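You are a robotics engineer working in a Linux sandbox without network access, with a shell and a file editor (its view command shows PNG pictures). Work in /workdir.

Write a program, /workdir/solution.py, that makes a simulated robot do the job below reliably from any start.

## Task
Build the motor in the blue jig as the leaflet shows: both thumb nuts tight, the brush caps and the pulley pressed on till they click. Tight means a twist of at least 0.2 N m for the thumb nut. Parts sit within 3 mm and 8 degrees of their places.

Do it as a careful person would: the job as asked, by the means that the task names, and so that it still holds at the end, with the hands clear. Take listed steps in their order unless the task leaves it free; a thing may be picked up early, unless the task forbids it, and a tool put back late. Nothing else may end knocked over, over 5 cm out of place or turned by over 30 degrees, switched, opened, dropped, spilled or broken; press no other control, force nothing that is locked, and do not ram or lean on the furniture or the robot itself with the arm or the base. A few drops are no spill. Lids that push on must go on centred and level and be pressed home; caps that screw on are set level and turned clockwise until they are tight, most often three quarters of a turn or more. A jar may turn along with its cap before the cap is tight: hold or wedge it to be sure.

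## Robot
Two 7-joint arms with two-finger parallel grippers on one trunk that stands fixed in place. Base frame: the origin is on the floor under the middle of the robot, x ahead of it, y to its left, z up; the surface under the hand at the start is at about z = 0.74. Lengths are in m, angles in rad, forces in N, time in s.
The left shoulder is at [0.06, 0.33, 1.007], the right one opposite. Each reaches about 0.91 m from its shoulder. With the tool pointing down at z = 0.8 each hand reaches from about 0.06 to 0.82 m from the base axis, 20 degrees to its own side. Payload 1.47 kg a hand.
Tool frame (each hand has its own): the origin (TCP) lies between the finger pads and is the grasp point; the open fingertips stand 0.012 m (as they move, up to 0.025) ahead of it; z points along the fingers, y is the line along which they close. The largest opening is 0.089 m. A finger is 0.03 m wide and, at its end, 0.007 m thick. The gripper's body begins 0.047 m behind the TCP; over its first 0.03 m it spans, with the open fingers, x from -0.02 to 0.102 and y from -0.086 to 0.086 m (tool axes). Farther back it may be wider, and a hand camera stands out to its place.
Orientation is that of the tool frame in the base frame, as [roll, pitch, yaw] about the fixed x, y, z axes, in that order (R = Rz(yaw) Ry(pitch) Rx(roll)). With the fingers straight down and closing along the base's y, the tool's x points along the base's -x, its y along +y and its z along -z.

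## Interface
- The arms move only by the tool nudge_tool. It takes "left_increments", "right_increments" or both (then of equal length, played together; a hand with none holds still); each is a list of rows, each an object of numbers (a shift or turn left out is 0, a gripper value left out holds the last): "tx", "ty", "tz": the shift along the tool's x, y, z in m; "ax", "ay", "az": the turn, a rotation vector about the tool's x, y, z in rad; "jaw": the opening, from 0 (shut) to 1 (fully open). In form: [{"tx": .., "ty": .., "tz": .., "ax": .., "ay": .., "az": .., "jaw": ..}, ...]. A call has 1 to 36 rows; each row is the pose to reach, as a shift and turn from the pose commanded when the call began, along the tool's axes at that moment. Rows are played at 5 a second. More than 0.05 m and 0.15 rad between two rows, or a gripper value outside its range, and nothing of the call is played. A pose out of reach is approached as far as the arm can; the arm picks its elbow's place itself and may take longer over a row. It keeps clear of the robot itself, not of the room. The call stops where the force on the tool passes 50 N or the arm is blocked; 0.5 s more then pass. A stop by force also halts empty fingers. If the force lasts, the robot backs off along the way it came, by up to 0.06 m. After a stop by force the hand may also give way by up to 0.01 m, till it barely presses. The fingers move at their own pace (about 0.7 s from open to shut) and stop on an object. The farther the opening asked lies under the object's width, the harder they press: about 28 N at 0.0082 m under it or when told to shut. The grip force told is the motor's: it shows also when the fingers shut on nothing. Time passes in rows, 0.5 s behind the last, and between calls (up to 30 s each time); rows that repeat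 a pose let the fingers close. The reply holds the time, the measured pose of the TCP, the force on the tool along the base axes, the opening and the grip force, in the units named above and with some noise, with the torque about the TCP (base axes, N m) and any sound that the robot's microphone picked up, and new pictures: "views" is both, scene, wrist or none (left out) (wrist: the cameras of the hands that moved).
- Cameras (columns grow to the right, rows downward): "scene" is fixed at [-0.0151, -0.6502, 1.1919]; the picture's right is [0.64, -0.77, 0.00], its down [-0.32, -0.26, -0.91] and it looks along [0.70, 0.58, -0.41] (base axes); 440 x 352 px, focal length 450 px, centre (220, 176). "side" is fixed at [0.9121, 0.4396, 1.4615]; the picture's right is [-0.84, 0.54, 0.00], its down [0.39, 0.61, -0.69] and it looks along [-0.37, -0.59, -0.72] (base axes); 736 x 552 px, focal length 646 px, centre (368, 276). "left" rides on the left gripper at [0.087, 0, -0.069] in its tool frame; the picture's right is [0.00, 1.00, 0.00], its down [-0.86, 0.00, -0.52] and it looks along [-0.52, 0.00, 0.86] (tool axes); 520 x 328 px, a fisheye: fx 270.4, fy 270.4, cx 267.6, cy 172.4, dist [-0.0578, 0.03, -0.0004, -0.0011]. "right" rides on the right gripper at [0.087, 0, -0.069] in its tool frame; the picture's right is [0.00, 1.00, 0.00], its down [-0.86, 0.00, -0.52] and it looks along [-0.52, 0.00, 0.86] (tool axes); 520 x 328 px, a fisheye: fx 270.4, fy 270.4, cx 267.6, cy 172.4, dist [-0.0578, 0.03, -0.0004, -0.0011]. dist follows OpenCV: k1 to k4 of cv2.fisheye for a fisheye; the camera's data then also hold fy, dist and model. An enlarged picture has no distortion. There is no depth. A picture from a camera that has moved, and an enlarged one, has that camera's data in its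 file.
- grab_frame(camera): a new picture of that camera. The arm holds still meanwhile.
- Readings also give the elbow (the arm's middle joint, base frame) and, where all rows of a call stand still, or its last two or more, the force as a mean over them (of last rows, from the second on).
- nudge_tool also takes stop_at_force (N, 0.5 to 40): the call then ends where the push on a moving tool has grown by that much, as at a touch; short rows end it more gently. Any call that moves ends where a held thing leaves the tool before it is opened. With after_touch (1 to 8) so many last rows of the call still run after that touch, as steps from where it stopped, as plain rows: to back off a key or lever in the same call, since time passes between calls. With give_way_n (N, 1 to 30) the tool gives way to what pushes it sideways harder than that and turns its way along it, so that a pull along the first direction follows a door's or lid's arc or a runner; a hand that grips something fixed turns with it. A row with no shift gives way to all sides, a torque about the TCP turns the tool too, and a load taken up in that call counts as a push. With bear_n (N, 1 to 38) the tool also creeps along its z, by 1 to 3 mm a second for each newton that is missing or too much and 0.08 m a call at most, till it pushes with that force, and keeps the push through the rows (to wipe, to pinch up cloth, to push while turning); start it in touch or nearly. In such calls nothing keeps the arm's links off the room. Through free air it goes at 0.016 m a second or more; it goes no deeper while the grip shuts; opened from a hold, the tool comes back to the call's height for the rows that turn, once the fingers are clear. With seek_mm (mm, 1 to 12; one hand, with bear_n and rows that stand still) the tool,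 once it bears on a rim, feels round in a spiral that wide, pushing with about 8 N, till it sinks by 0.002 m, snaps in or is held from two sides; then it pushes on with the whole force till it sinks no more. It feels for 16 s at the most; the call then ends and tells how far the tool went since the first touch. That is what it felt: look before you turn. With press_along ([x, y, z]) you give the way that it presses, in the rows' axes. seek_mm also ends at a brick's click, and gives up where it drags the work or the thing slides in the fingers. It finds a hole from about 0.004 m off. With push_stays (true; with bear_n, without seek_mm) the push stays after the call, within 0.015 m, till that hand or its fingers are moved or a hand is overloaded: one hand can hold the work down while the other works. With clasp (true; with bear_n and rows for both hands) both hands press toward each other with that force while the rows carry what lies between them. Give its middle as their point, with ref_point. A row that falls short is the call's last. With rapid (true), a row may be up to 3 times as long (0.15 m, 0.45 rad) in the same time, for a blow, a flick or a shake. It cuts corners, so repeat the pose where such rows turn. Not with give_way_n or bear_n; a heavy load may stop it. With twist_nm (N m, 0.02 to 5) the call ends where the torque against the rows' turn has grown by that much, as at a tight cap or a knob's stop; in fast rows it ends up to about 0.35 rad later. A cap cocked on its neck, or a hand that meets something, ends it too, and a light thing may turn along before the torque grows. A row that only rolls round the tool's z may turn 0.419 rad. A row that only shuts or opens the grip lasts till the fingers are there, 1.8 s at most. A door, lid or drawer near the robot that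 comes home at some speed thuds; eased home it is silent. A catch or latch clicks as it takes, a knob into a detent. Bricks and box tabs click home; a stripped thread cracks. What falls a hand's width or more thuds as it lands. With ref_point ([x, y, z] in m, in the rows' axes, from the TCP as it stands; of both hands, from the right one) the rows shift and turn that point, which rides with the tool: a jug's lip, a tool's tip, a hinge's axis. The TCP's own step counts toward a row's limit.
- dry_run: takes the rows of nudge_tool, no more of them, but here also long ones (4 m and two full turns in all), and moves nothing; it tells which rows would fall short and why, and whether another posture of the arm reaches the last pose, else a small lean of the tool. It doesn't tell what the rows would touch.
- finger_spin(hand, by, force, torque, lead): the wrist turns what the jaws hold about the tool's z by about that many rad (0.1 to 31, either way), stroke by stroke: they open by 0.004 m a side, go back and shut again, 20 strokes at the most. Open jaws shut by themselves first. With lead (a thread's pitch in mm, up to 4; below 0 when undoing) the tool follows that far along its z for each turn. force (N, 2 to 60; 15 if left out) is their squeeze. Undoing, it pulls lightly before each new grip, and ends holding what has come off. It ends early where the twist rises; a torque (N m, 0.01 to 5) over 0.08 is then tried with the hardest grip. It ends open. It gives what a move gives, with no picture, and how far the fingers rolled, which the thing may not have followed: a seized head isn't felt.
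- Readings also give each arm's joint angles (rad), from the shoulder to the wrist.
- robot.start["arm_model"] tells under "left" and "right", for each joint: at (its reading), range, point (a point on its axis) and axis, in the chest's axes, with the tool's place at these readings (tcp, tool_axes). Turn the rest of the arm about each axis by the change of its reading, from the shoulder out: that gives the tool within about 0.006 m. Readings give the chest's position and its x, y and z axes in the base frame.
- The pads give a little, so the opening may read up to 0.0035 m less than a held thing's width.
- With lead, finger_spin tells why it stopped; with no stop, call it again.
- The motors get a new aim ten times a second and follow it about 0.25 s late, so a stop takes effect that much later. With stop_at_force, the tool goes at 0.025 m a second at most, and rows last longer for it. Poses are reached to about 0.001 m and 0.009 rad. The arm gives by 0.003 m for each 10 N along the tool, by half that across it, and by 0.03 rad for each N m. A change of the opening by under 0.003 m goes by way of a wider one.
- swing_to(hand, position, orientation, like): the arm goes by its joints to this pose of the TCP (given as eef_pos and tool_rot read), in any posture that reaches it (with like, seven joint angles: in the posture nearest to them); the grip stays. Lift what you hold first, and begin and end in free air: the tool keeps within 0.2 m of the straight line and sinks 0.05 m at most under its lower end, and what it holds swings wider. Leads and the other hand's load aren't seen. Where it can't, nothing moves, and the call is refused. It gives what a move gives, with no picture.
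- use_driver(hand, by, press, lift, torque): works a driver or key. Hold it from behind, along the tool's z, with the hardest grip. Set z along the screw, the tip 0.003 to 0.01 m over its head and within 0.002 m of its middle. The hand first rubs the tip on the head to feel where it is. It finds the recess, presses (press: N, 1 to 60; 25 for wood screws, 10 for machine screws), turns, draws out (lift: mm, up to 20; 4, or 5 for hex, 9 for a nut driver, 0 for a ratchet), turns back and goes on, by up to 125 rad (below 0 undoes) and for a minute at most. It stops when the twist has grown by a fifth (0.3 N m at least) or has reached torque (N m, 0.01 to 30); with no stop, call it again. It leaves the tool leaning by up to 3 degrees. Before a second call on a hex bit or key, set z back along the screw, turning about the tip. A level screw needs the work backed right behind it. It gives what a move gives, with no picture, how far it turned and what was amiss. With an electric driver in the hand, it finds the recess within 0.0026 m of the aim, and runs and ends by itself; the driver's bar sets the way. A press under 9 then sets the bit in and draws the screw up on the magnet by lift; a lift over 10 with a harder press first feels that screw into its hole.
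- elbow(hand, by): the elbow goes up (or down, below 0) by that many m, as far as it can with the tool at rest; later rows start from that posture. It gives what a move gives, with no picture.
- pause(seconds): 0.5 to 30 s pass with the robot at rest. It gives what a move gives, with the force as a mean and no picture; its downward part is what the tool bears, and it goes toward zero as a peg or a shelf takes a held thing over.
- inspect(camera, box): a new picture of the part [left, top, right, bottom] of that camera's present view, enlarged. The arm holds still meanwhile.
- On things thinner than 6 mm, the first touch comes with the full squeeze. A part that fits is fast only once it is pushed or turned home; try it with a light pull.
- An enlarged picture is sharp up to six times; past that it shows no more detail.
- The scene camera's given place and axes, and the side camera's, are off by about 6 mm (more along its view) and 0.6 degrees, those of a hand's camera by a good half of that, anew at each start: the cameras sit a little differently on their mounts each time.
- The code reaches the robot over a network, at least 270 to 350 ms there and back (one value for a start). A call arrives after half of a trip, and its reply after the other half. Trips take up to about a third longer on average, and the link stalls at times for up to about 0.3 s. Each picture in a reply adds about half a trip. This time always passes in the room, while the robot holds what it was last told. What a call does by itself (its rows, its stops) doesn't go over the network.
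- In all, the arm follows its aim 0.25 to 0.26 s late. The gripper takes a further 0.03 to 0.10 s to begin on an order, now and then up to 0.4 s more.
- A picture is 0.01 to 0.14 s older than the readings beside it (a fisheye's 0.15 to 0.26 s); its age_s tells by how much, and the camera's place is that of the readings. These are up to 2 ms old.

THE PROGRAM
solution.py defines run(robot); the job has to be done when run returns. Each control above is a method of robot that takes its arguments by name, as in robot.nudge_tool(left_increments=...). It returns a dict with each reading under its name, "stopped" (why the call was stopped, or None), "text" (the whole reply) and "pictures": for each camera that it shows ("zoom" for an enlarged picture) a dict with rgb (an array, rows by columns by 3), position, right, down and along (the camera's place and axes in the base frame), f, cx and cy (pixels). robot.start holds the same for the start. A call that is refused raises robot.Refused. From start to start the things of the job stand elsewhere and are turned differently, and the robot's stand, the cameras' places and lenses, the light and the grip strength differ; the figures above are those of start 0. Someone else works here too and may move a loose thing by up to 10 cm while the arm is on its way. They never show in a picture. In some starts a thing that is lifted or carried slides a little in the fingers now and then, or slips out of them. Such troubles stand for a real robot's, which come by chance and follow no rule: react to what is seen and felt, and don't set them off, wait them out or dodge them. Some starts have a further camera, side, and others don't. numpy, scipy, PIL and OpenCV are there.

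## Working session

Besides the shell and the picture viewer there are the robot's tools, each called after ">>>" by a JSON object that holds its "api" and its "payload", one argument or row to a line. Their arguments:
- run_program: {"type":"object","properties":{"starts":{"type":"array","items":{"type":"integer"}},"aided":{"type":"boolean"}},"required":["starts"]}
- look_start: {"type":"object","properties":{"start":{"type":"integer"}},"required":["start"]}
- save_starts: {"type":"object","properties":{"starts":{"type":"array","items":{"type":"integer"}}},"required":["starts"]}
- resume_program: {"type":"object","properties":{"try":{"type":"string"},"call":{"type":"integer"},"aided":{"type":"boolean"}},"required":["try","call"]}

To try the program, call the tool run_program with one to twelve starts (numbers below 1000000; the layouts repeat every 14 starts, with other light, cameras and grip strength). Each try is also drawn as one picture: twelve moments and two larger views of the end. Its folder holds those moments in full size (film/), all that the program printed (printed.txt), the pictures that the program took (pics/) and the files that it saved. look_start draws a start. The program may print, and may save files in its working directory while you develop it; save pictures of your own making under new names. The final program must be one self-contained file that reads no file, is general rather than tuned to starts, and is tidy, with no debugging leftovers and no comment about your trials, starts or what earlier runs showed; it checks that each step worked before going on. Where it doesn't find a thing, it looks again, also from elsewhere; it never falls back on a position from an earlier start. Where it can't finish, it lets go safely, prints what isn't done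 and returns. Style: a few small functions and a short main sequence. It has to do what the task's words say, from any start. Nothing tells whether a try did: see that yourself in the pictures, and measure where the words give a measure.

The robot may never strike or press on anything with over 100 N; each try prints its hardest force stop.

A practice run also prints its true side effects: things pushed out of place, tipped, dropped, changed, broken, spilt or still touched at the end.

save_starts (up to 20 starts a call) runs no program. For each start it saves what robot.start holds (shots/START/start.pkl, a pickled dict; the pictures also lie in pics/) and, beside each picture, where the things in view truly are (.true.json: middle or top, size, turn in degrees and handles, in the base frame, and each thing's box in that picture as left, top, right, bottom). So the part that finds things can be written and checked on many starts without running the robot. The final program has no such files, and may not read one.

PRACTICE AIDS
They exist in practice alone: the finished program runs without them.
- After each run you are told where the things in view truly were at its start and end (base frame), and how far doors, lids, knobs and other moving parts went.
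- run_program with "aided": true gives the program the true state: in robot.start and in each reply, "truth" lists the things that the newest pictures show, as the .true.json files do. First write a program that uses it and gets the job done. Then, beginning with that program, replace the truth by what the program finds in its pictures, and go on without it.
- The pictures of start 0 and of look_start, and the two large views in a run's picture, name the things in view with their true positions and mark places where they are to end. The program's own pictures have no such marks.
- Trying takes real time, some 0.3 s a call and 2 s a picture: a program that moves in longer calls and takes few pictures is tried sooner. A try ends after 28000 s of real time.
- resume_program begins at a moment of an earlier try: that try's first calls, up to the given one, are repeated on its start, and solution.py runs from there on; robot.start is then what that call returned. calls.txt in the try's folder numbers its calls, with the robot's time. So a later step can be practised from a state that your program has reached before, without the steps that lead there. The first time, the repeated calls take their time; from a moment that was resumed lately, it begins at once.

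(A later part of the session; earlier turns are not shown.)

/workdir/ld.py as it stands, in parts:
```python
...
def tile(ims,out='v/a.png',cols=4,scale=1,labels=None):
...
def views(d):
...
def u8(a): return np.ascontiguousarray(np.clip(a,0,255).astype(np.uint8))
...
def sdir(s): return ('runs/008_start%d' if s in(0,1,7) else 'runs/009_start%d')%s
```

```bash
cd /workdir && ls && cat src/a_geom.py src/b_parts.py
```

```text
build.py
cal0.py
cals.pkl
calt.py
dev.py
ld.py
lib.py
lib0.py
m0.pkl
meas.py
mont.py
mount0.pkl
pics
runs
shots
solution.py
src
start0
t.py
tr.py
v
x_survey.py
"""Builds the sewing machine motor in the blue jig.

Lengths are in mm, angles in rad, poses are 4 x 4 matrices in the robot's base frame.
A part's own frame has its origin in the middle of its foot and z pointing up.
"""
import itertools
from dataclasses import dataclass, field

import cv2
import numpy as np
from scipy import ndimage
from scipy.optimize import least_squares
from scipy.spatial import ConvexHull
from scipy.spatial.transform import Rotation

PI = np.pi
inv, norm = np.linalg.inv, np.linalg.norm


class Trouble(Exception):
    """A step did not work out."""


# ---------------------------------------------------------------- geometry

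def pose(x=0.0, y=0.0, z=0.0, yaw=0.0, pitch=0.0, roll=0.0):
    matrix = np.eye(4)
    matrix[:3, :3] = Rotation.from_euler("xyz", [roll, pitch, yaw]).as_matrix()
    matrix[:3, 3] = x, y, z
    return matrix


def twist(vector):
    """The pose of a shift and a rotation vector."""
    matrix = np.eye(4)
    matrix[:3, :3] = cv2.Rodrigues(np.array(vector[3:], float))[0]
    matrix[:3, 3] = vector[:3]
    return matrix


def untwist(matrix):
    return np.r_[matrix[:3, 3], Rotation.from_matrix(matrix[:3, :3]).as_rotvec()]


def carry(matrix, points):
    return np.asarray(points) @ matrix[:3, :3].T + matrix[:3, 3]


def raised(matrix, height):
    return pose(z=height) @ matrix


def wrap(angle):
    return (angle + PI) % (2 * PI) - PI


def bearing(vector):
    return np.arctan2(vector[1], vector[0])


def apart(a, b):
    """The level distance between two poses."""
    return norm(a[:2, 3] - b[:2, 3])


def circle(radius, z, x=0.0, y=0.0):
    angles = np.linspace(0, 2 * PI, 32 if radius > 7 else 16, endpoint=False)
    return np.c_[x + radius * np.cos(angles), y + radius * np.sin(angles), np.full(len(angles), z)]


def oblong(half_x, half_y, z, x=0.0, y=0.0):
    return np.array([[x + a * half_x, y + b * half_y, z] for a, b in ((1, 1), (-1, 1), (-1, -1), (1, -1))])


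class Solid:
    """A convex body, given by its level rims from the bottom up."""

    def __init__(self, *rims):
        self.rims = rims
        self.corners = np.vstack(rims)
        self.faces = np.unique(ConvexHull(self.corners).equations.round(5), axis=0)

    def hides(self, points, eye, slack=0.0):
        """Which of the points it hides from the eye (all in its own frame)."""
        rays = eye - points
        rays /= norm(rays, axis=1)[:, None]
        outside = points @ self.faces[:, :3].T + self.faces[:, 3] + 0.05
        slope = rays @ self.faces[:, :3].T + 1e-12
        enter = np.where(slope < 0, -outside / slope, 0).max(axis=1)
        leave = np.where(slope > 0, -outside / slope, np.inf).min(axis=1)
        return leave > np.maximum(enter, slack)


def lathe(*profile, x=0.0, y=0.0):
    return Solid(*(circle(radius, z, x, y) for radius, z in profile))


def rod(radius, low, high, bevel=0.0, x=0.0, y=0.0):
    if not bevel:
        return lathe((radius, low), (radius, high), x=x, y=y)
    return lathe((radius, low + bevel), (radius, high - bevel), (radius - bevel, high), x=x, y=y)


def block(half_x, half_y, low, high, bevel=0.0, x=0.0, y=0.0):
    rims = [oblong(half_x, half_y, z, x, y) for z in (low + bevel, high - bevel)]
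    return Solid(*rims, *([oblong(half_x - bevel, half_y - bevel, high, x, y)] if bevel else []))


# ---------------------------------------------------------------- the parts

@dataclass(eq=False)
class Kind:
    """The shape and look of a kind of part, and how it is gripped."""
    name: str
    solids: list
    marks: list                 # further edges that show from above, such as bores
    patch: np.ndarray           # points of its surface that show its colour
    colour: str
    width: float = 0.0          # across the fingers
    grip_height: float = 0.0    # of the fingertips over its foot
    grip_yaws: tuple = ()       # where the camera may point, in its own frame; none for a round part
    max_lean: float = 0.0       # of the hand that fits it into the motor
    lead_in: float = 9.0        # how far over its place it first meets the motor

    def __post_init__(self):
        self.corners = np.vstack([solid.corners for solid in self.solids])
        self.height = self.corners[:, 2].max()
        self.middle = np.array([0.0, 0.0, self.height / 2])
        self.radius = norm(self.corners[:, :2], axis=1).max()
        self.size = norm(self.corners - self.middle, axis=1).max()


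STUD, BRUSH = 46.0, 40.5
BOTH = (-1, 1)


def ring_kind(name, radius, bore, colour, **more):
    return Kind(name, [rod(radius, 0, 8, 0.8)], [circle(bore, 7.2), circle(bore + 0.8, 8)],
                circle((radius + bore) / 2, 8), colour, 2 * radius, **more)


JIG = Kind("jig", [block(65, 42, 0, 10, 0.9)],
           [circle(3.9, 10, 57 * a, 34 * b) for a in BOTH for b in BOTH], circle(20, 10), "blue", grip_yaws=(0, PI))
SOCKET = Kind("socket", [rod(19, 5, 19, 1)], [circle(4.6, 18), circle(5.6, 19)], circle(12, 19), "wood")
STUDDED_BELL = Kind(
    "studded end bell",
    [rod(29, 0, 18, 0.6), Solid(*(np.vstack([circle(7.5, z, STUD)[np.r_[24:32, 0:9]], circle(7.5, z, -STUD)[8:25]])
                                  for z in (0.5, 9.7)))]
    + [lathe((3, 10), (3, 118.5), (1.8, 120), x=STUD * side) for side in BOTH],
    [circle(25.5, 17.7), circle(11.7, 17), circle(8.5, 17)], circle(19, 10), "black",
    grip_yaws=(0, PI))
TOP_BELL = Kind(
    "top end bell",
    [rod(29, 0, 39, 0.6), rod(12, 38, 49, 1)] + [solid for side in BOTH for solid in (
        rod(8, 31, 39, x=STUD * side), block(6.5, 7.5, 31, 39, x=34.5 * side),
        block(9.3, 11.3, 6, 21.7, y=BRUSH * side))],
    [circle(8.5, 48)] + [mark for side in BOTH for mark in (
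        circle(4.1, 39, STUD * side), oblong(6.6, 8.6, 21.7, y=BRUSH * side))], circle(21, 39), "black",
    grip_yaws=(0, PI))
BUSH = Kind("bronze bush", [rod(8, 0.5, 9), rod(11, 9, 18, 1)], [circle(4.4, 17), circle(5.6, 18)],
            circle(8, 18), "bronze")
OIL_RING = ring_kind("oil ring", 17.5, 12.6, "white")
COLLAR = ring_kind("thrust collar", 9, 4.5, "red")
WASHER = ring_kind("thick washer", 9, 3.6, "blue")
FIELD_RING = Kind("field ring", [rod(29, 6, 46, 0.6), rod(24.5, 0, 52, 1.5)], [circle(18.7, 50.5), circle(20, 52)],
                  circle(21.6, 52), "copper")
ARMATURE = Kind(
    "armature",
    [rod(4, 0, 118, 1), lathe((16.5, 18), (17.5, 19), (17.5, 47), (16.5, 48)), lathe((11, 12), (15, 16), (15, 18)),
     lathe((15, 48), (15, 51), (10, 56)), rod(10, 55, 72, 0.8)],
    [], np.vstack([circle(13.5, 53), circle(10, 62)]), "copper")
SLEEVE = Kind("stud sleeve", [rod(6.5, 0, 79, 0.8)], [circle(3.6, 78.2), circle(4.4, 79)],
              np.vstack([circle(6.5, z) for z in (30, 50, 70)] + [circle(5, 79)]), "brass")
NUT = Kind("thumb nut", [rod(12.6, 4, 15), rod(9, 0, 4)], [circle(3.35, 15)], circle(8, 15), "brass")
CARTRIDGE = Kind("brush cartridge", [block(8, 6, 0, 20, 0.8)], [], circle(3, 20), "brass", grip_yaws=(0, PI))
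CAP = Kind("brush cap", [block(11.3, 9.3, 0, 14, 0.8)], [], circle(5, 14), "brown", grip_yaws=(0, PI))
PULLEY = Kind("pulley", [lathe((12, 0), (12, 3), (8, 7)), rod(8, 7, 9), lathe((8, 9), (12, 13), (12, 16))], [],
              circle(7, 16), "grey")
```

```bash
cd /workdir && cat src/c_view.py src/d_hand.py build.py dev.py x_survey.py calt.py ld.py tr.py
```

```text
# ---------------------------------------------------------------- pictures

def camera_pose(picture):
    matrix = pose(*1000 * np.array(picture["position"]))
    matrix[:3, :3] = Rotation.from_matrix(np.array([picture[k] for k in ("right", "down", "along")]).T).as_matrix()
    return matrix


class View:
    """A picture with its camera, and with the gripper that may stand in it."""

    def __init__(self, picture, camera, tool=None, opening=0.0):
        self.rgb = np.asarray(picture["rgb"], np.float32)
        self.size = np.array(self.rgb.shape[1::-1])
        self.focal, self.centre = picture["f"], np.array([picture["cx"], picture["cy"]]) - 0.5
        self.fisheye = picture["dist"] if picture.get("model") == "fisheye" else None
        self.camera, self.tool = camera, tool
        self.fingers = [block(half_x, half_y, back, front, x=x, y=y)
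                        for x, y, half_x, half_y, back, front in (finger_boxes(opening) if tool is not None else ())]

    def pixels(self, local):
        if self.fisheye is None:
            return self.centre + self.focal * local[:, :2] / np.maximum(local[:, 2:], 1.0)
        radius = np.hypot(local[:, 0], local[:, 1]) + 1e-9
        angle = np.minimum(np.arctan2(radius, local[:, 2]), 1.5)
        bent = angle * np.polyval([*self.fisheye[::-1], 1.0], angle ** 2)
        return self.centre + self.focal * local[:, :2] * (bent / radius)[:, None]

    def project(self, points):
        return self.pixels(carry(inv(self.camera), points))

    def colours(self, pixels):
        """The picture's colours at a table of pixel places."""
        return cv2.remap(self.rgb, pixels.astype(np.float32), None, cv2.INTER_LINEAR, borderMode=cv2.BORDER_REPLICATE)

    def frames(self, pixels):
        inside = np.all((pixels > 3) & (pixels < self.size - 4), axis=1)
        return inside if self.fisheye is None else inside & (norm(pixels - self.centre, axis=1) < 0.93 * self.focal)

    def shows(self, points, things=(), slack=0.3):
        """Which points are in the picture, and behind neither the fingers nor the things (kind, pose)."""
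        seen = self.frames(self.project(points))
        screens = [(solid, place) for kind, place in things for solid in kind.solids]
        for solid, place in screens + [(solid, self.tool) for solid in self.fingers]:
            back = inv(place)
            seen[seen] = ~solid.hides(carry(back, points[seen]), carry(back, self.camera[:3, 3]),
                                      np.broadcast_to(slack, len(points))[seen])
        return seen

    def scale(self, point):
        """Pixels to the mm at a point."""
        local = carry(inv(self.camera), point)
        return self.focal / (local[2] if self.fisheye is None else norm(local))


def outline(view, kind, place, others=()):
    """Points on the edges that the view should show of a part (in its own frame), with their normals in the picture."""
    pieces = [(rim, np.roll(rim, -1, axis=0), 0.3) for solid in kind.solids for rim in solid.rims]
    if carry(inv(place), view.camera[:3, 3])[2] > kind.height:
        pieces += [(mark, np.roll(mark, -1, axis=0), 3.0) for mark in kind.marks]
    for solid in kind.solids:
        hull = cv2.convexHull(view.project(carry(place, solid.corners)).astype(np.float32), returnPoints=False)[:, 0]
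        a, b = solid.corners[hull], solid.corners[np.roll(hull, -1)]
        flanks = abs(a[:, 2] - b[:, 2]) > 2
        pieces.append((a[flanks], b[flanks], 0.3))
    begin, end = (np.vstack([piece[k] for piece in pieces]) for k in (0, 1))
    slack = np.concatenate([np.full(len(piece[0]), piece[2]) for piece in pieces])
    lengths = norm(end - begin, axis=1)
    steps = (np.arange(600) + 0.5) * lengths.sum() / 600
    index = np.searchsorted(np.cumsum(lengths), steps)
    along = (end - begin)[index] / lengths[index, None]
    points = end[index] - along * (np.cumsum(lengths)[index] - steps)[:, None]
    seen = view.shows(carry(place, points), [(kind, place), *others], slack[index])
    points, along = points[seen], along[seen]
    tangents = view.project(carry(place, points + 0.1 * along)) - view.project(carry(place, points))
    return points, tangents[:, ::-1] * [1, -1] / (norm(tangents, axis=1)[:, None] + 1e-12)


class Edges:
    """What a view shows across the expected edges of a part, up to a span to either side."""

    def __init__(self, view, kind, place, span, others=()):
        self.view = view
        self.points, self.normals = outline(view, kind, place, others)
        if len(self.points) < 20:
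            return
        self.scale = view.scale(carry(place, kind.middle))
        self.step = max(0.5, span * self.scale / 16)
        self.half = int(span * self.scale / self.step) + 5
        self.spots = view.project(carry(place, self.points))
        across = self.step * np.arange(-self.half, self.half + 1)
        shades = np.log(view.colours(self.spots[:, None] + self.normals[:, None] * across[:, None]) + 25)
        slope = norm(ndimage.gaussian_filter1d(shades, 1.3, axis=1, order=1, mode="nearest"), axis=2)
        self.strength = slope / (slope + 0.06)

    def shift(self, place, camera=None):
        """How many pixels each point moves along its normal for another pose of the part or the camera."""
        local = carry(inv(self.view.camera if camera is None else camera) @ place, self.points)
        return np.sum((self.view.pixels(local) - self.spots) * self.normals, axis=1)

    def nearest(self):
        """For each point, how many pixels off the nearest clear edge lies, and how strong that is."""
        left, middle, right = self.strength[:, :-2], self.strength[:, 1:-1], self.strength[:, 2:]
        offsets = np.arange(1 - self.half, self.half) + (right - left) / (4 * middle - 2 * left - 2 * right + 1e-9)
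        peaks = np.where((middle > left) & (middle >= right), middle, 0.0)
        best = np.arange(len(peaks)), np.argmax(peaks / (1 + (offsets / 4) ** 2), axis=1)
        return np.where(peaks[best] > 0, offsets[best] * self.step, 99.0), peaks[best]


ON_TABLE = np.eye(6)[[0, 1, 5]]


def fit(views, kind, place, ways=ON_TABLE, spans=(4.0, 1.5, 0.6), others=()):
    """Lays a part's edges on those in the views, by shifts and turns about its middle (rows of ways).

    Returns the pose, and the share of its edges that the views bear out.
    """
    if not kind.grip_yaws:
        ways = ways[abs(ways[:, 3:] @ place[:3, 2]) < 0.9]
    ways = ways / [1, 1, 1, kind.size, kind.size, kind.size]

    def moved(amounts):
        centre = pose(*carry(place, kind.middle))
        return centre @ twist(amounts @ ways) @ inv(centre) @ place

    for span in spans:
        found = [edges for view in views if len((edges := Edges(view, kind, place, span, others)).points) >= 20]
        if not found:
            return place, 0.0
        slopes = [np.array([edges.shift(moved(0.1 * way)) / 0.1 for way in np.eye(len(ways))]) for edges in found]
        trials = np.array(list(itertools.product(np.linspace(-span, span, 17 - 2 * len(ways)), repeat=len(ways))))
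        merit = 0.0
        for edges, slope in zip(found, slopes):
            columns = np.clip(np.rint(trials @ slope / edges.step).astype(int) + edges.half, 0, 2 * edges.half)
            merit = merit + edges.strength[np.arange(len(edges.points)), columns].sum(axis=1)
        place = moved(trials[np.argmax(merit)])
    found = [edges for view in views if len((edges := Edges(view, kind, place, 0.4, others)).points) >= 20]
    if not found:
        return place, 0.0
    slope = np.hstack([[edges.shift(moved(0.1 * way)) / 0.1 for way in np.eye(len(ways))] for edges in found]).T
    offsets, strength = np.hstack([edges.nearest() for edges in found])
    play = np.concatenate([np.full(len(edges.points), max(1.0, 0.3 * edges.scale)) for edges in found])
    amounts = np.zeros(len(ways))
    for _ in range(6):
        weights = strength / (1 + ((offsets - slope @ amounts) / play) ** 2) ** 2
        amounts = np.linalg.solve(slope.T * weights @ slope + 0.1 * np.eye(len(ways)), slope.T @ (weights * offsets))
    return moved(amounts), np.mean((abs(offsets - slope @ amounts) < play) & (strength > 0.2))


# ---------------------------------------------------------------- hands

FULL_OPENING = 88.7
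ARM_LENGTH = 642.0
WRIST_RANGE = 2.95
ROW_KEYS = ("tx", "ty", "tz", "ax", "ay", "az")


def tip_length(opening):
    """How far the fingertips stand ahead of the TCP: they swing on links of 55 mm."""
    return np.sqrt(55.0 ** 2 - (opening / 2 - 8.9) ** 2) - 30.0


def finger_boxes(opening):
    """The fingers as rows of (middle x, middle y, half x, half y, back z, front z) in the tool frame."""
    half, tip = opening / 2, tip_length(opening)
    return [box for side in (-1, 1) for box in (
        (0, side * (half + 3.5), 15, 3.5, tip - 70, tip),
        (0, side * (half + 10), 9, 3.5, tip - 70, tip - 9),
        (0, side * (half + 15), 15, 8, tip - 70, tip - 36),
        (0, side * (half + 30), 9, 9, tip - 80, tip - 48),
        (0, side * (half + 44), 9, 9, tip - 100, tip - 62))]


def tool_pose(place, heading, lean=(0.0, 0.0)):
    """Fingers down, the camera toward the heading, and the whole leant about a level axis."""
    return twist([*place, *lean, 0]) @ pose(yaw=heading, roll=PI)


def heading_and_lean(tool):
    axis = np.cross([0, 0, -1], tool[:3, 2])
    lean = axis * np.arctan2(norm(axis), -tool[2, 2]) / max(norm(axis), 1e-9)
    return bearing((twist([0, 0, 0, *-lean]) @ tool)[:, 0]), lean[:2]


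class Hand:
    """One arm with its gripper and its camera."""

    def __init__(self, robot, name):
        self.robot, self.name = robot, name
        self.side = 1 if name == "left" else -1
        start = robot.start
        self.shoulder = 1000 * (np.array(start["chest position"]) + start["arm_model"][name]["point"][0])
        self.read(start)
        picture = start["pictures"].get(name) or robot.grab_frame(camera=name)["pictures"][name]
        self.given_mount = self.mount = inv(self.tool) @ camera_pose(picture)
        self.first_view = View(picture, self.tool @ self.mount, self.tool, self.opening)

    def read(self, reply):
        roll, pitch, yaw = reply[self.name + "_tool_rot"]
        self.tool = pose(*1000 * np.array(reply[self.name + "_eef_pos"]), yaw, pitch, roll)
        self.opening = 1000 * reply[self.name + "_gripper_width"]
        self.force = np.array(reply[self.name + "_wrist_force"])
        self.wrist = self.side * reply[self.name + "_joint angles"][6]
        return reply

    def outward(self, tool):
        return bearing(tool[:3, 3] - self.shoulder)

    def stretch(self, tool):
        """How far from the shoulder the wrist must at least be for this pose."""
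        shoulder = carry(inv(tool), self.shoulder)
        return np.hypot(norm(shoulder[:2]) - 76.0, shoulder[2] + 247.0)

    def wrist_at(self, tool):
        return wrap(heading_and_lean(tool)[0] - self.outward(tool))

    def reaches(self, tool):
        return self.stretch(tool) < ARM_LENGTH and abs(self.wrist_at(tool)) < WRIST_RANGE

    def drawn_in(self, tool):
        """The pose, shifted toward the shoulder as far as the arm's length asks for."""
        out = self.outward(tool)
        for _ in range(100):
            if self.stretch(tool) < ARM_LENGTH:
                break
            tool = pose(-4 * np.cos(out), -4 * np.sin(out)) @ tool
        return tool

    def play(self, poses, opening=None, **options):
        """Runs the poses as the rows of one call."""
        rows = []
        for target in poses:
            row = dict(zip(ROW_KEYS, (untwist(inv(self.tool) @ target) / [1000, 1000, 1000, 1, 1, 1]).tolist()))
            if opening is not None:
                row["jaw"] = float(np.clip(opening / FULL_OPENING, 0, 1))
            rows.append(row)
        return self.read(self.robot.nudge_tool(**{self.name + "_increments": rows}, **options))

    def way_to(self, target, step):
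        """Poses along the straight line, turning the way round that the wrist allows."""
        heading, lean = heading_and_lean(self.tool)
        unwound = self.outward(self.tool) + self.wrist
        begin = np.r_[self.tool[:3, 3], unwound + wrap(heading - unwound), lean]
        end = np.r_[target[:3, 3], self.outward(target) + self.wrist_at(target), heading_and_lean(target)[1]]
        short = begin[3] + wrap(end[3] - begin[3])
        if abs(short - self.outward(target)) < 3.25 or abs(short - begin[3]) < 0.05:
            end[3] = short
        change = end - begin
        count = int(max(norm(change[:3]) / step, norm(change[3:]) / 0.125)) + 1
        return [tool_pose(state[:3], state[3], state[4:]) for state in np.linspace(begin, end, count + 1)[1:]]

    def move(self, target, opening=None, step=40.0, rest=0, **options):
        """Goes straight to the target and rests there for some rows; ends early where a call is stopped."""
        poses = self.way_to(target, step) + [target] * rest
        while poses:
            turns = np.cumsum([norm(untwist(inv(a) @ b)[3:]) for a, b in zip([self.tool] + poses, poses[:36])])
            count = int(np.sum(turns < 3.0))
            reply, poses = self.play(poses[:count], opening, **options), poses[count:]
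            if reply["stopped"]:
                break
        return reply

    def rise(self, height):
        if self.tool[2, 3] < height - 3:
            self.move(self.drawn_in(raised(self.tool, height - self.tool[2, 3])))

    def park(self):
        place = self.shoulder + [240, 110 * self.side, 0]
        if norm(self.tool[:3, 3] - place) > 20:
            self.rise(place[2] - 60)
            self.move(tool_pose(place, bearing(place - self.shoulder) + np.clip(self.wrist, -2.6, 2.6)))

    def look(self, point=None, radius=0.0):
        """A picture of the hand's camera: all of it, or enlarged round a point."""
        if point is None:
            picture = self.robot.grab_frame(camera=self.name)["pictures"][self.name]
        else:
            local = carry(inv(self.tool @ self.mount), point)
            lens = self.first_view
            half = np.clip(lens.focal * radius / norm(local), 20, lens.size[1] / 2 - 1)
            middle = np.clip(lens.pixels(local[None])[0], half, lens.size - half)
            box = [int(value) for value in (*(middle - half), *(middle + half))]
            picture = self.robot.inspect(camera=self.name, box=box)["pictures"]["zoom"]
        tool = camera_pose(picture) @ inv(self.given_mount)
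        tool[:3, 3] = self.tool[:3, 3]
        return View(picture, tool @ self.mount, tool, self.opening)


import sys,glob
# build.py [extra files...] : concatenates src/*.py and extras into solution.py; lib.py = src + dev
src=''.join(open(f).read() for f in sorted(glob.glob('src/*.py')))
open('lib.py','w').write(src+open('dev.py').read())
if len(sys.argv)>1:
    if sys.argv[1]=='final': open('solution.py','w').write(''.join(l for l in src.splitlines(True) if not l.rstrip().endswith('#dev')).rstrip()+'\n')
    else: open('solution.py','w').write(src+open('dev.py').read()+''.join(open(f).read() for f in sys.argv[1:]))
# ---- development hooks
import pickle as _pk, time as _tm, builtins as _bi, os as _os
np.set_printoptions(precision=2,suppress=True,linewidth=170)
_LIVE=__name__=='<run_path>'
_f=open('out.txt','a') if _LIVE else None
_T0=_tm.time(); _S=dict(calls=0,t=0,views=0)
def log(*a): _bi.print('[%d c%d v%d]'%(_S['t'],_S['calls'],_S['views']-1),*[round(float(x),2) if isinstance(x,(float,np.floating)) else x for x in a],file=_f,flush=True)
def short(T): return np.r_[T[:3,3],np.degrees(Rotation.from_matrix(T[:3,:3]).as_euler('xyz'))].round(2)
if _LIVE:
    _vi=View.__init__
    def _vinit(s,picture,camera,tool=None,opening=0.0):
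        _vi(s,picture,camera,tool,opening)
        q=dict(picture); q['rgb']=cv2.imencode('.jpg',np.ascontiguousarray(picture['rgb'][...,::-1]),[1,98,cv2.IMWRITE_JPEG_SAMPLING_FACTOR,cv2.IMWRITE_JPEG_SAMPLING_FACTOR_444])[1]
        with open('views.pkl','ab') as g: _pk.dump((q,camera,tool,opening),g)
        s.n=_S['views']; _S['views']+=1
    View.__init__=_vinit
class Spy:
    def __init__(s,r): s._r=r; s.start=r.start; s.Refused=r.Refused
    def __getattr__(s,n):
        f=getattr(s._r,n)
        def g(**k):
            try: r=f(**k)
            except s.Refused as e: log('REFUSED',n,str(e)); raise
            _S['calls']+=1; _S['t']=r.get('time',_S['t'])
            ex=[l for l in r['text'].split('\n') if not l.startswith(('left_','right_','chest','time')) and 'joints allow' not in l and 'times; it has' not in l]
            if (ex and n not in('grab_frame','inspect')) or r.get('stopped'): log('   >',n,ex,'STOPPED:'+str(r['stopped']) if r.get('stopped') else '')
            if r.get('truth'): _S['truth']=r['truth']
            return r
        return g
def run(robot):
    robot=Spy(robot)
    H=[Hand(robot,n) for n in('left','right')]
    xs,ys=np.meshgrid(np.arange(250,950,3.),np.arange(-600,600,3.),indexing='ij'); G=np.c_[xs.ravel(),ys.ravel(),np.full(xs.size,750.)]
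    sc=robot.start['pictures']['scene']; acc=0
    for v in [h.first_view for h in H]+[View(sc,camera_pose(sc))]:
        im=cv2.remap(v.rgb,v.project(G).reshape(*xs.shape,2).astype(np.float32),None,1)
        ok=im.sum(2)>30; im=im/np.median(im[ok],axis=0)*[125,150,122]
        acc=acc+((im[...,2]>1.15*im[...,0])&(im[...,2]>im[...,1])&(im[...,2]>40))
    s=cv2.blur(acc.astype(np.float32),(41,27)); J=G[s.argmax()]; log('jig',J,s.max())
    for h in H: h.park()
    for h in H:
        out=bearing(J-h.shoulder); sg=np.sign(h.wrist); cal=[]
        for turn,lo,ls,(u,w),d in [(2.7,0,0,(0,.05),290),(1.7,.15,.3,(.45,-.25),270),(.7,.4,0,(-.4,-.3),300),(-.4,.15,0,(0,0),270),(-1.5,.15,-.3,(0,-.35),250),(-2.6,.35,0,(-.45,-.2),330),(-2.7,0,0,(.4,-.3),260)]:
            lean=pose(yaw=out)[:2,:2]@[ls,-lo]
            T=tool_pose((0,0,0),out+sg*turn,lean); e=np.array([u,w,1.]); 
            T[:3,3]=J-carry(T@h.mount,e/norm(e)*d); T[2,3]=max(T[2,3],J[2]+175)
            h.move(h.drawn_in(T),rest=2); cal.append(h.look(J,95).n)
        log('cal',h.name,cal)
        sv=[]
        cols=[y for y in J[1]+np.array([-320,-160,0,160,320]) if (y>0)==(h.side>0)][::h.side]
        for k,y in enumerate(cols):
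            for x in (J[0]+np.array([-220,-100,20,130]))[::1-2*(k%2)]:
                T=tool_pose((x,y,J[2]+200),0); o=h.outward(T); s=np.sign(h.wrist)
                T=tool_pose((x,y,J[2]+200),o+np.clip(s*PI-o,-3.1,3.1))
                h.move(h.drawn_in(T),rest=1); sv.append(h.look().n)
        log('survey',h.name,sv); h.park()
    log('real',_tm.time()-_T0)
from ld import *
from lib import *
import re,time
def solve_mount(views,mount,guess):
    places=[max((fit([v],JIG,guess@pose(yaw=y),spans=(16,6)) for y in (0,)),key=lambda r:r[1])[0] for v in views]
    places=[fit([v],JIG,p,np.eye(6)[[0,1,2,5]],spans=(3,))[0] for v,p in zip(views,places)]
    jig=places[0]
    for _ in range(3):
        found=[Edges(v,JIG,p,.4) for v,p in zip(views,places)]; near=[e.nearest() for e in found]
        def res(x): return np.concatenate([(e.shift(jig@pose(*x[6:]),e.view.tool@mount@twist(x[:6]))-o)*(s>.2) for e,(o,s) in zip(found,near)])
        r=least_squares(res,np.zeros(10),loss='soft_l1' if _==0 else 'cauchy',f_scale=.7,x_scale='jac')
        mount=mount@twist(r.x[:6]); jig=jig@pose(*r.x[6:]); places=[jig]*len(views)
        for v in views: v.camera=v.tool@mount
    return mount,jig
if __name__=='__main__':
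  C={}
  for s in range(14):
    V=views(sdir(s)); o=open(sdir(s)+'/out.txt').read()
    J=np.array(re.search(r'jig \[(.*?)\]',o)[1].split(),float)
    for h in('left','right'):
        vs=[V[i] for i in eval(re.search(r'cal %s (.*)'%h,o)[1])]; m0=inv(vs[0].tool)@vs[0].camera; t=time.time()
        m,j=solve_mount(vs,m0,pose(J[0],J[1],740,PI/2)); t=time.time()-t; C[s,h]=m,j
        F=[fit([v],JIG,j,spans=(.6,)) for v in vs]
        print(s,h[0],untwist(inv(m0)@m)*[1,1,1,1e3,1e3,1e3],short(j)[[0,1,2,5]],np.std([f[0][:2,3] for f in F],axis=0),round(min(f[1] for f in F),2),round(t,1))
    if s==1: tile([draw(v,[(JIG,j)],zoom=1.8) for v in vs[1:3]])
  pickle.dump(C,open('cals.pkl','wb'))
import pickle,glob,numpy as np,cv2,sys
from PIL import Image
def run_dir(n): return sorted(glob.glob('runs/%03d_*'%n))[0] if n>=0 else sorted(glob.glob('runs/*'))[n]
def load(n): return pickle.load(open(run_dir(n)+'/log.pkl','rb'))
def tile(ims,out='v/a.png',cols=4,scale=1,labels=None):
    ims=[cv2.resize(np.ascontiguousarray(i),None,fx=scale,fy=scale,interpolation=cv2.INTER_AREA if scale<1 else cv2.INTER_CUBIC) for i in ims]
    h=max(i.shape[0] for i in ims);w=max(i.shape[1] for i in ims); cols=min(cols,len(ims))
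    M=np.zeros((h*((len(ims)+cols-1)//cols),w*cols,3),np.uint8)
    for k,i in enumerate(ims):
        if i.ndim==2: i=np.dstack([i]*3)
        if labels: cv2.putText(i,str(labels[k]),(3,14),0,0.5,(255,255,0),1,cv2.LINE_AA)
        M[(k//cols)*h:(k//cols)*h+i.shape[0],(k%cols)*w:(k%cols)*w+i.shape[1]]=i
    Image.fromarray(M).save(out)
np.set_printoptions(precision=4,suppress=True,linewidth=160)
def ray(p,uv):
    q=(np.atleast_2d(uv)-[p['cx'],p['cy']])/p['f']
    if p.get('model')=='fisheye':
        td=np.hypot(*q.T); t=td.copy(); k=p['dist']
        for _ in range(10): t=td/(1+k[0]*t**2+k[1]*t**4+k[2]*t**6+k[3]*t**8)
        c=np.c_[q*(np.sin(t)/td)[:,None],np.cos(t)]
    else: c=np.c_[q,np.ones(len(q))]
    return c@np.array([p['right'],p['down'],p['along']])
def onz(p,uv,z):
    d=ray(p,np.array(uv,float)); return p['position']+d*((z-p['position'][2])/d[:,2])[:,None]
def views(d):
    import lib
    out=[]
    with open(d+'/views.pkl','rb') as f:
        while True:
            try: q,c,t,o=pickle.load(f)
            except EOFError: break
            out.append((q,c,t,o))
    class L:
        def __len__(s): return len(out)
        def __getitem__(s,i):
            if isinstance(i,slice): return [s[k] for k in range(len(out))[i]]
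            q,c,t,o=out[i]; v=lib.View(dict(q,rgb=cv2.imdecode(q['rgb'],1)[...,::-1]),c,t,o); v.n=i; return v
    return L()
def u8(a): return np.ascontiguousarray(np.clip(a,0,255).astype(np.uint8))
def draw(v,items,others=(),zoom=1,crop=None,gamma=1):
    import lib
    im=cv2.resize(u8(255*(v.rgb/255)**gamma),None,fx=zoom,fy=zoom,interpolation=cv2.INTER_CUBIC); allp=[]
    for k,(kind,T) in enumerate(items):
        X,n=lib.outline(v,kind,T,others); uv=(v.project(lib.carry(T,X))+.5)*zoom-.5; allp.append(uv)
        for u in uv: cv2.circle(im,tuple(np.rint(u*16).astype(int)),10,(255,0,255),-1,cv2.LINE_AA,4)
    if crop:
        c=np.vstack(allp); c=(c.min(0)+c.max(0))/2; im=cv2.getRectSubPix(im,(crop,crop),tuple(map(float,c)))
    return im
def sdir(s): return ('runs/008_start%d' if s in(0,1,7) else 'runs/009_start%d')%s
import json,glob,sys
def truth(s):
    out={}
    for f in sorted(glob.glob(f'shots/{s}/pics/*.true.json')):
        for t in json.load(open(f))['things']:
            out[(t['name'],tuple(t.get('centre',t.get('top',[]))))]=t
    return [out[k] for k in sorted(out)]
if __name__=='__main__':
  for s in sys.argv[1:]:
    print('start',s)
    for t in truth(s): print('  ',{k:v for k,v in t.items() if k!='box'})
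```

View /workdir/start0/pics/000_side.png

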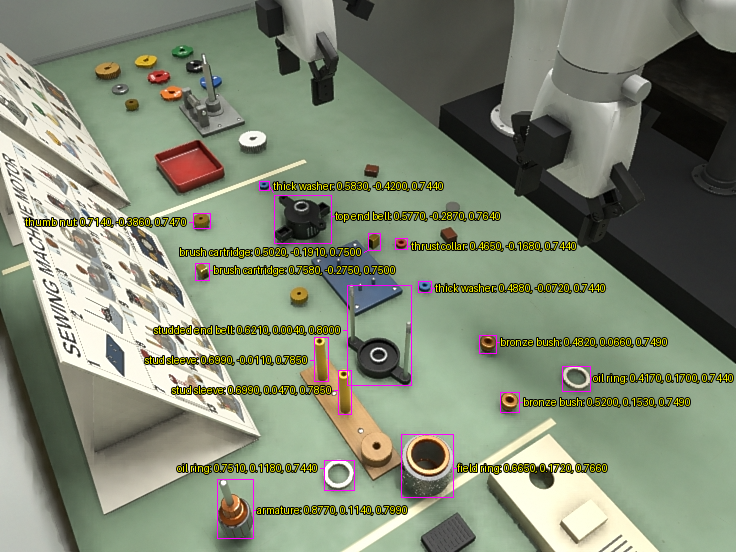

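```bash
cd /workdir && python3 build.py && time python3 calt.py && python3 tr.py 0 && ls runs runs/008_start0 && cat runs/008_start0/out.txt
```

```text
0 l [-0.66 -1.29  1.64 -4.78 -2.22  2.71] [ 564.09 -145.01  739.72   89.98] [0.12 0.11] 0.72 0.8
0 r [-0.31 -2.68 -2.76  4.66 -5.56 -6.75] [ 563.9  -144.72  740.08   90.15] [0.09 0.13] 0.74 0.6
1 l [-0.54 -5.18 -1.57 -4.76 -0.96 -6.21] [564.15 -44.76 739.29  90.02] [0.2 0.1] 0.66 0.5
1 r [-0.34 -0.44  2.72 -4.32 -4.87  0.62] [563.92 -44.65 740.68  90.1 ] [0.14 0.29] 0.64 0.7
2 l [-0.45 -0.85  1.67 -2.98  4.43  0.95] [563.85 -94.44 739.16  90.1 ] [0.18 0.11] 0.76 0.8
2 r [-2.24 -3.05 -4.98 -5.11 -0.59 -3.64] [563.9  -94.38 740.01  90.1 ] [0.1  0.22] 0.71 0.7
3 l [-1.73  0.68  5.82 -4.17 -3.07 -0.81] [564.18 -45.15 739.76  90.  ] [0.14 0.1 ] 0.65 0.8
3 r [  1.35   3.58   1.33 -11.01  -3.6    3.95] [564.22 -44.93 740.25  90.11] [0.11 0.18] 0.69 0.8
4 l [  1.36  -0.86  -1.13 -10.33  -1.33  -5.02] [564.04   5.11 739.23  89.96] [0.12 0.2 ] 0.7 0.6
4 r [ 2.07 -0.48  0.58 -5.34  1.32  3.23] [564.08   5.4  740.04  90.03] [0.33 0.23] 0.66 0.5
5 l [-1.43 -2.26 -0.48 -3.22  0.83 -7.22] [564.04  55.28 739.86  90.16] [0.04 0.18] 0.72 0.7
5 r [-1.34 -0.4   0.28 -3.06  7.   -1.73] [563.73  55.39 741.08  90.22] [0.17 0.12] 0.67 0.8
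6 l [ 3.6  -6.33 -5.35 -6.69  0.44 -1.48] [563.81  54.87 739.56  89.96] [0.09 0.25] 0.75 0.8
6 r [-1.59 -2.44  4.52 -2.33 -2.8  -2.41] [563.76  54.88 740.51  90.07] [0.13 0.11] 0.74 0.8
7 l [-0.9  -0.6   4.78 -0.39 12.36 -3.9 ] [564.11 -94.82 739.31  90.02] [0.13 0.09] 0.79 0.6
7 r [ 0.75 -1.11 -3.13  0.59 -0.93  2.45] [564.28 -94.53 739.13  90.1 ] [0.18 0.19] 0.66 0.5
8 l [-1.08 -2.82  4.31  0.66  4.55 -2.83] [ 564.36 -144.69  739.38   90.02] [0.12 0.08] 0.7 0.6
8 r [-0.76 -1.04 -4.3  -1.74 -0.68 -0.23] [ 564.2  -144.59  740.55   90.08] [0.15 0.18] 0.6 0.5
9 l [ 3.   -0.55  1.81 -3.02 -0.72  6.29] [564.06   5.46 740.22  90.08] [0.21 0.05] 0.73 0.6
9 r [ 1.19 -6.87 -2.17 -1.83 -2.78  2.56] [564.23   5.43 740.12  90.05] [0.18 0.11] 0.68 0.6
10 l [-3.41 -4.5   7.95 -4.13  2.82 -6.27] [ 614.23 -194.55  739.42   90.02] [0.15 0.22] 0.68 0.7
10 r [ 3.89 -0.54  3.61 -3.09 -1.12 -0.92] [ 613.8  -194.27  740.36   90.14] [0.09 0.16] 0.67 0.9
11 l [ 1.66  0.09  1.42  1.42 -2.94 -0.8 ] [564.29 -94.81 739.61  89.97] [0.1  0.26] 0.75 0.7
11 r [-0.22  1.05  4.26 -5.02 -6.81  2.53] [564.06 -94.69 740.89  90.08] [0.15 0.29] 0.76 0.6
12 l [-2.67  0.43  1.83  0.93  0.83  0.03] [614.09   5.37 739.38  90.03] [0.12 0.15] 0.73 0.6
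12 r [ 3.62 -1.93  7.62 -1.86  1.36  1.36] [614.04   5.55 740.96  90.1 ] [0.23 0.35] 0.7 0.6
13 l [-0.05 -0.12 -2.61 -0.55 -4.79 -3.44] [564.02   5.13 739.81  90.01] [0.13 0.09] 0.75 0.7
13 r [-1.37  2.3  -3.05  0.64 -4.87 -3.32] [564.1    5.25 739.56  90.35] [0.32 0.28] 0.57 1.0
start 0
   {'name': 'armature', 'centre': [0.877, 0.114, 0.799], 'size': [0.035, 0.035, 0.118], 'yaw': -122.0, 'tilt': 0, 'foot_top_z': [0.74, 0.858]}
   {'name': 'bronze bush', 'centre': [0.482, 0.066, 0.749], 'size': [0.022, 0.022, 0.018], 'yaw': 126.0, 'tilt': 0, 'foot_top_z': [0.74, 0.758]}
   {'name': 'bronze bush', 'centre': [0.52, 0.153, 0.749], 'size': [0.022, 0.022, 0.018], 'yaw': 7.0, 'tilt': 0, 'foot_top_z': [0.74, 0.758]}
   {'name': 'brush cartridge', 'centre': [0.502, -0.191, 0.75], 'size': [0.012, 0.016, 0.02], 'yaw': 106.0, 'tilt': 0, 'foot_top_z': [0.74, 0.76]}
   {'name': 'brush cartridge', 'centre': [0.758, -0.275, 0.75], 'size': [0.012, 0.016, 0.02], 'yaw': -170.0, 'tilt': 0, 'foot_top_z': [0.74, 0.76]}
   {'name': 'field ring', 'centre': [0.665, 0.172, 0.766], 'size': [0.058, 0.058, 0.052], 'yaw': -85.0, 'tilt': 0, 'foot_top_z': [0.74, 0.792]}
   {'name': 'oil ring', 'centre': [0.417, 0.17, 0.744], 'size': [0.035, 0.035, 0.008], 'yaw': -154.0, 'tilt': 0, 'foot_top_z': [0.74, 0.748]}
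   {'name': 'oil ring', 'centre': [0.751, 0.118, 0.744], 'size': [0.035, 0.035, 0.008], 'yaw': -72.0, 'tilt': 0, 'foot_top_z': [0.74, 0.748]}
   {'name': 'stud sleeve', 'centre': [0.699, -0.011, 0.785], 'size': [0.013, 0.013, 0.079], 'yaw': -90.0, 'tilt': 0, 'foot_top_z': [0.746, 0.825]}
   {'name': 'stud sleeve', 'centre': [0.699, 0.047, 0.785], 'size': [0.013, 0.013, 0.079], 'yaw': -90.0, 'tilt': 0, 'foot_top_z': [0.746, 0.825]}
   {'name': 'studded end bell', 'centre': [0.621, 0.004, 0.8], 'size': [0.108, 0.058, 0.12], 'yaw': 106.0, 'tilt': 0, 'foot_top_z': [0.74, 0.86]}
   {'name': 'thick washer', 'centre': [0.488, -0.072, 0.744], 'size': [0.018, 0.018, 0.008], 'yaw': 15.0, 'tilt': 0, 'foot_top_z': [0.74, 0.748]}
   {'name': 'thick washer', 'centre': [0.583, -0.42, 0.744], 'size': [0.018, 0.018, 0.008], 'yaw': -113.0, 'tilt': 0, 'foot_top_z': [0.74, 0.748]}
   {'name': 'thrust collar', 'centre': [0.465, -0.168, 0.744], 'size': [0.018, 0.018, 0.008], 'yaw': -73.0, 'tilt': 0, 'foot_top_z': [0.74, 0.748]}
   {'name': 'thumb nut', 'centre': [0.714, -0.386, 0.747], 'size': [0.026, 0.026, 0.015], 'yaw': 18.0, 'tilt': 0, 'foot_top_z': [0.74, 0.755]}
   {'name': 'top end bell', 'centre': [0.577, -0.287, 0.764], 'size': [0.108, 0.105, 0.049], 'yaw': -77.0, 'tilt': 0, 'foot_top_z': [0.74, 0.789]}
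runs:
002_start0
003_start0
004_start0
005_start0
006_start0
007_start0
008_start0
008_start1
008_start7
009_start10
009_start11
009_start12
009_start13
009_start2
009_start3
009_start4
009_start5
009_start6
009_start8
009_start9

runs/008_start0:
calls.txt
film
film.png
out.txt
pics
printed.txt
solution.py
views.pkl
[0 c0 v2] jig [ 568. -144.  750.] 2.85
[31 c16 v9] cal left [3, 4, 5, 6, 7, 8, 9]
[51 c32 v17] survey left [10, 11, 12, 13, 14, 15, 16, 17]
[79 c47 v24] cal right [18, 19, 20, 21, 22, 23, 24]
[107 c71 v36] survey right [25, 26, 27, 28, 29, 30, 31, 32, 33, 34, 35, 36]
[111 c72 v36] real 134.79
real	0m24.849s
user	0m46.294s
sys	0m0.709s
```

```bash
cd /workdir && cat > t.py <<'E'
from ld import *
V=views(sdir(0))
tile([u8(V[i].rgb) for i in (11,12,13,14,26,27,29,30,31)],cols=3,labels=(11,12,13,14,26,27,29,30,31))
E
python3 t.py
```

```text
(no output)
```

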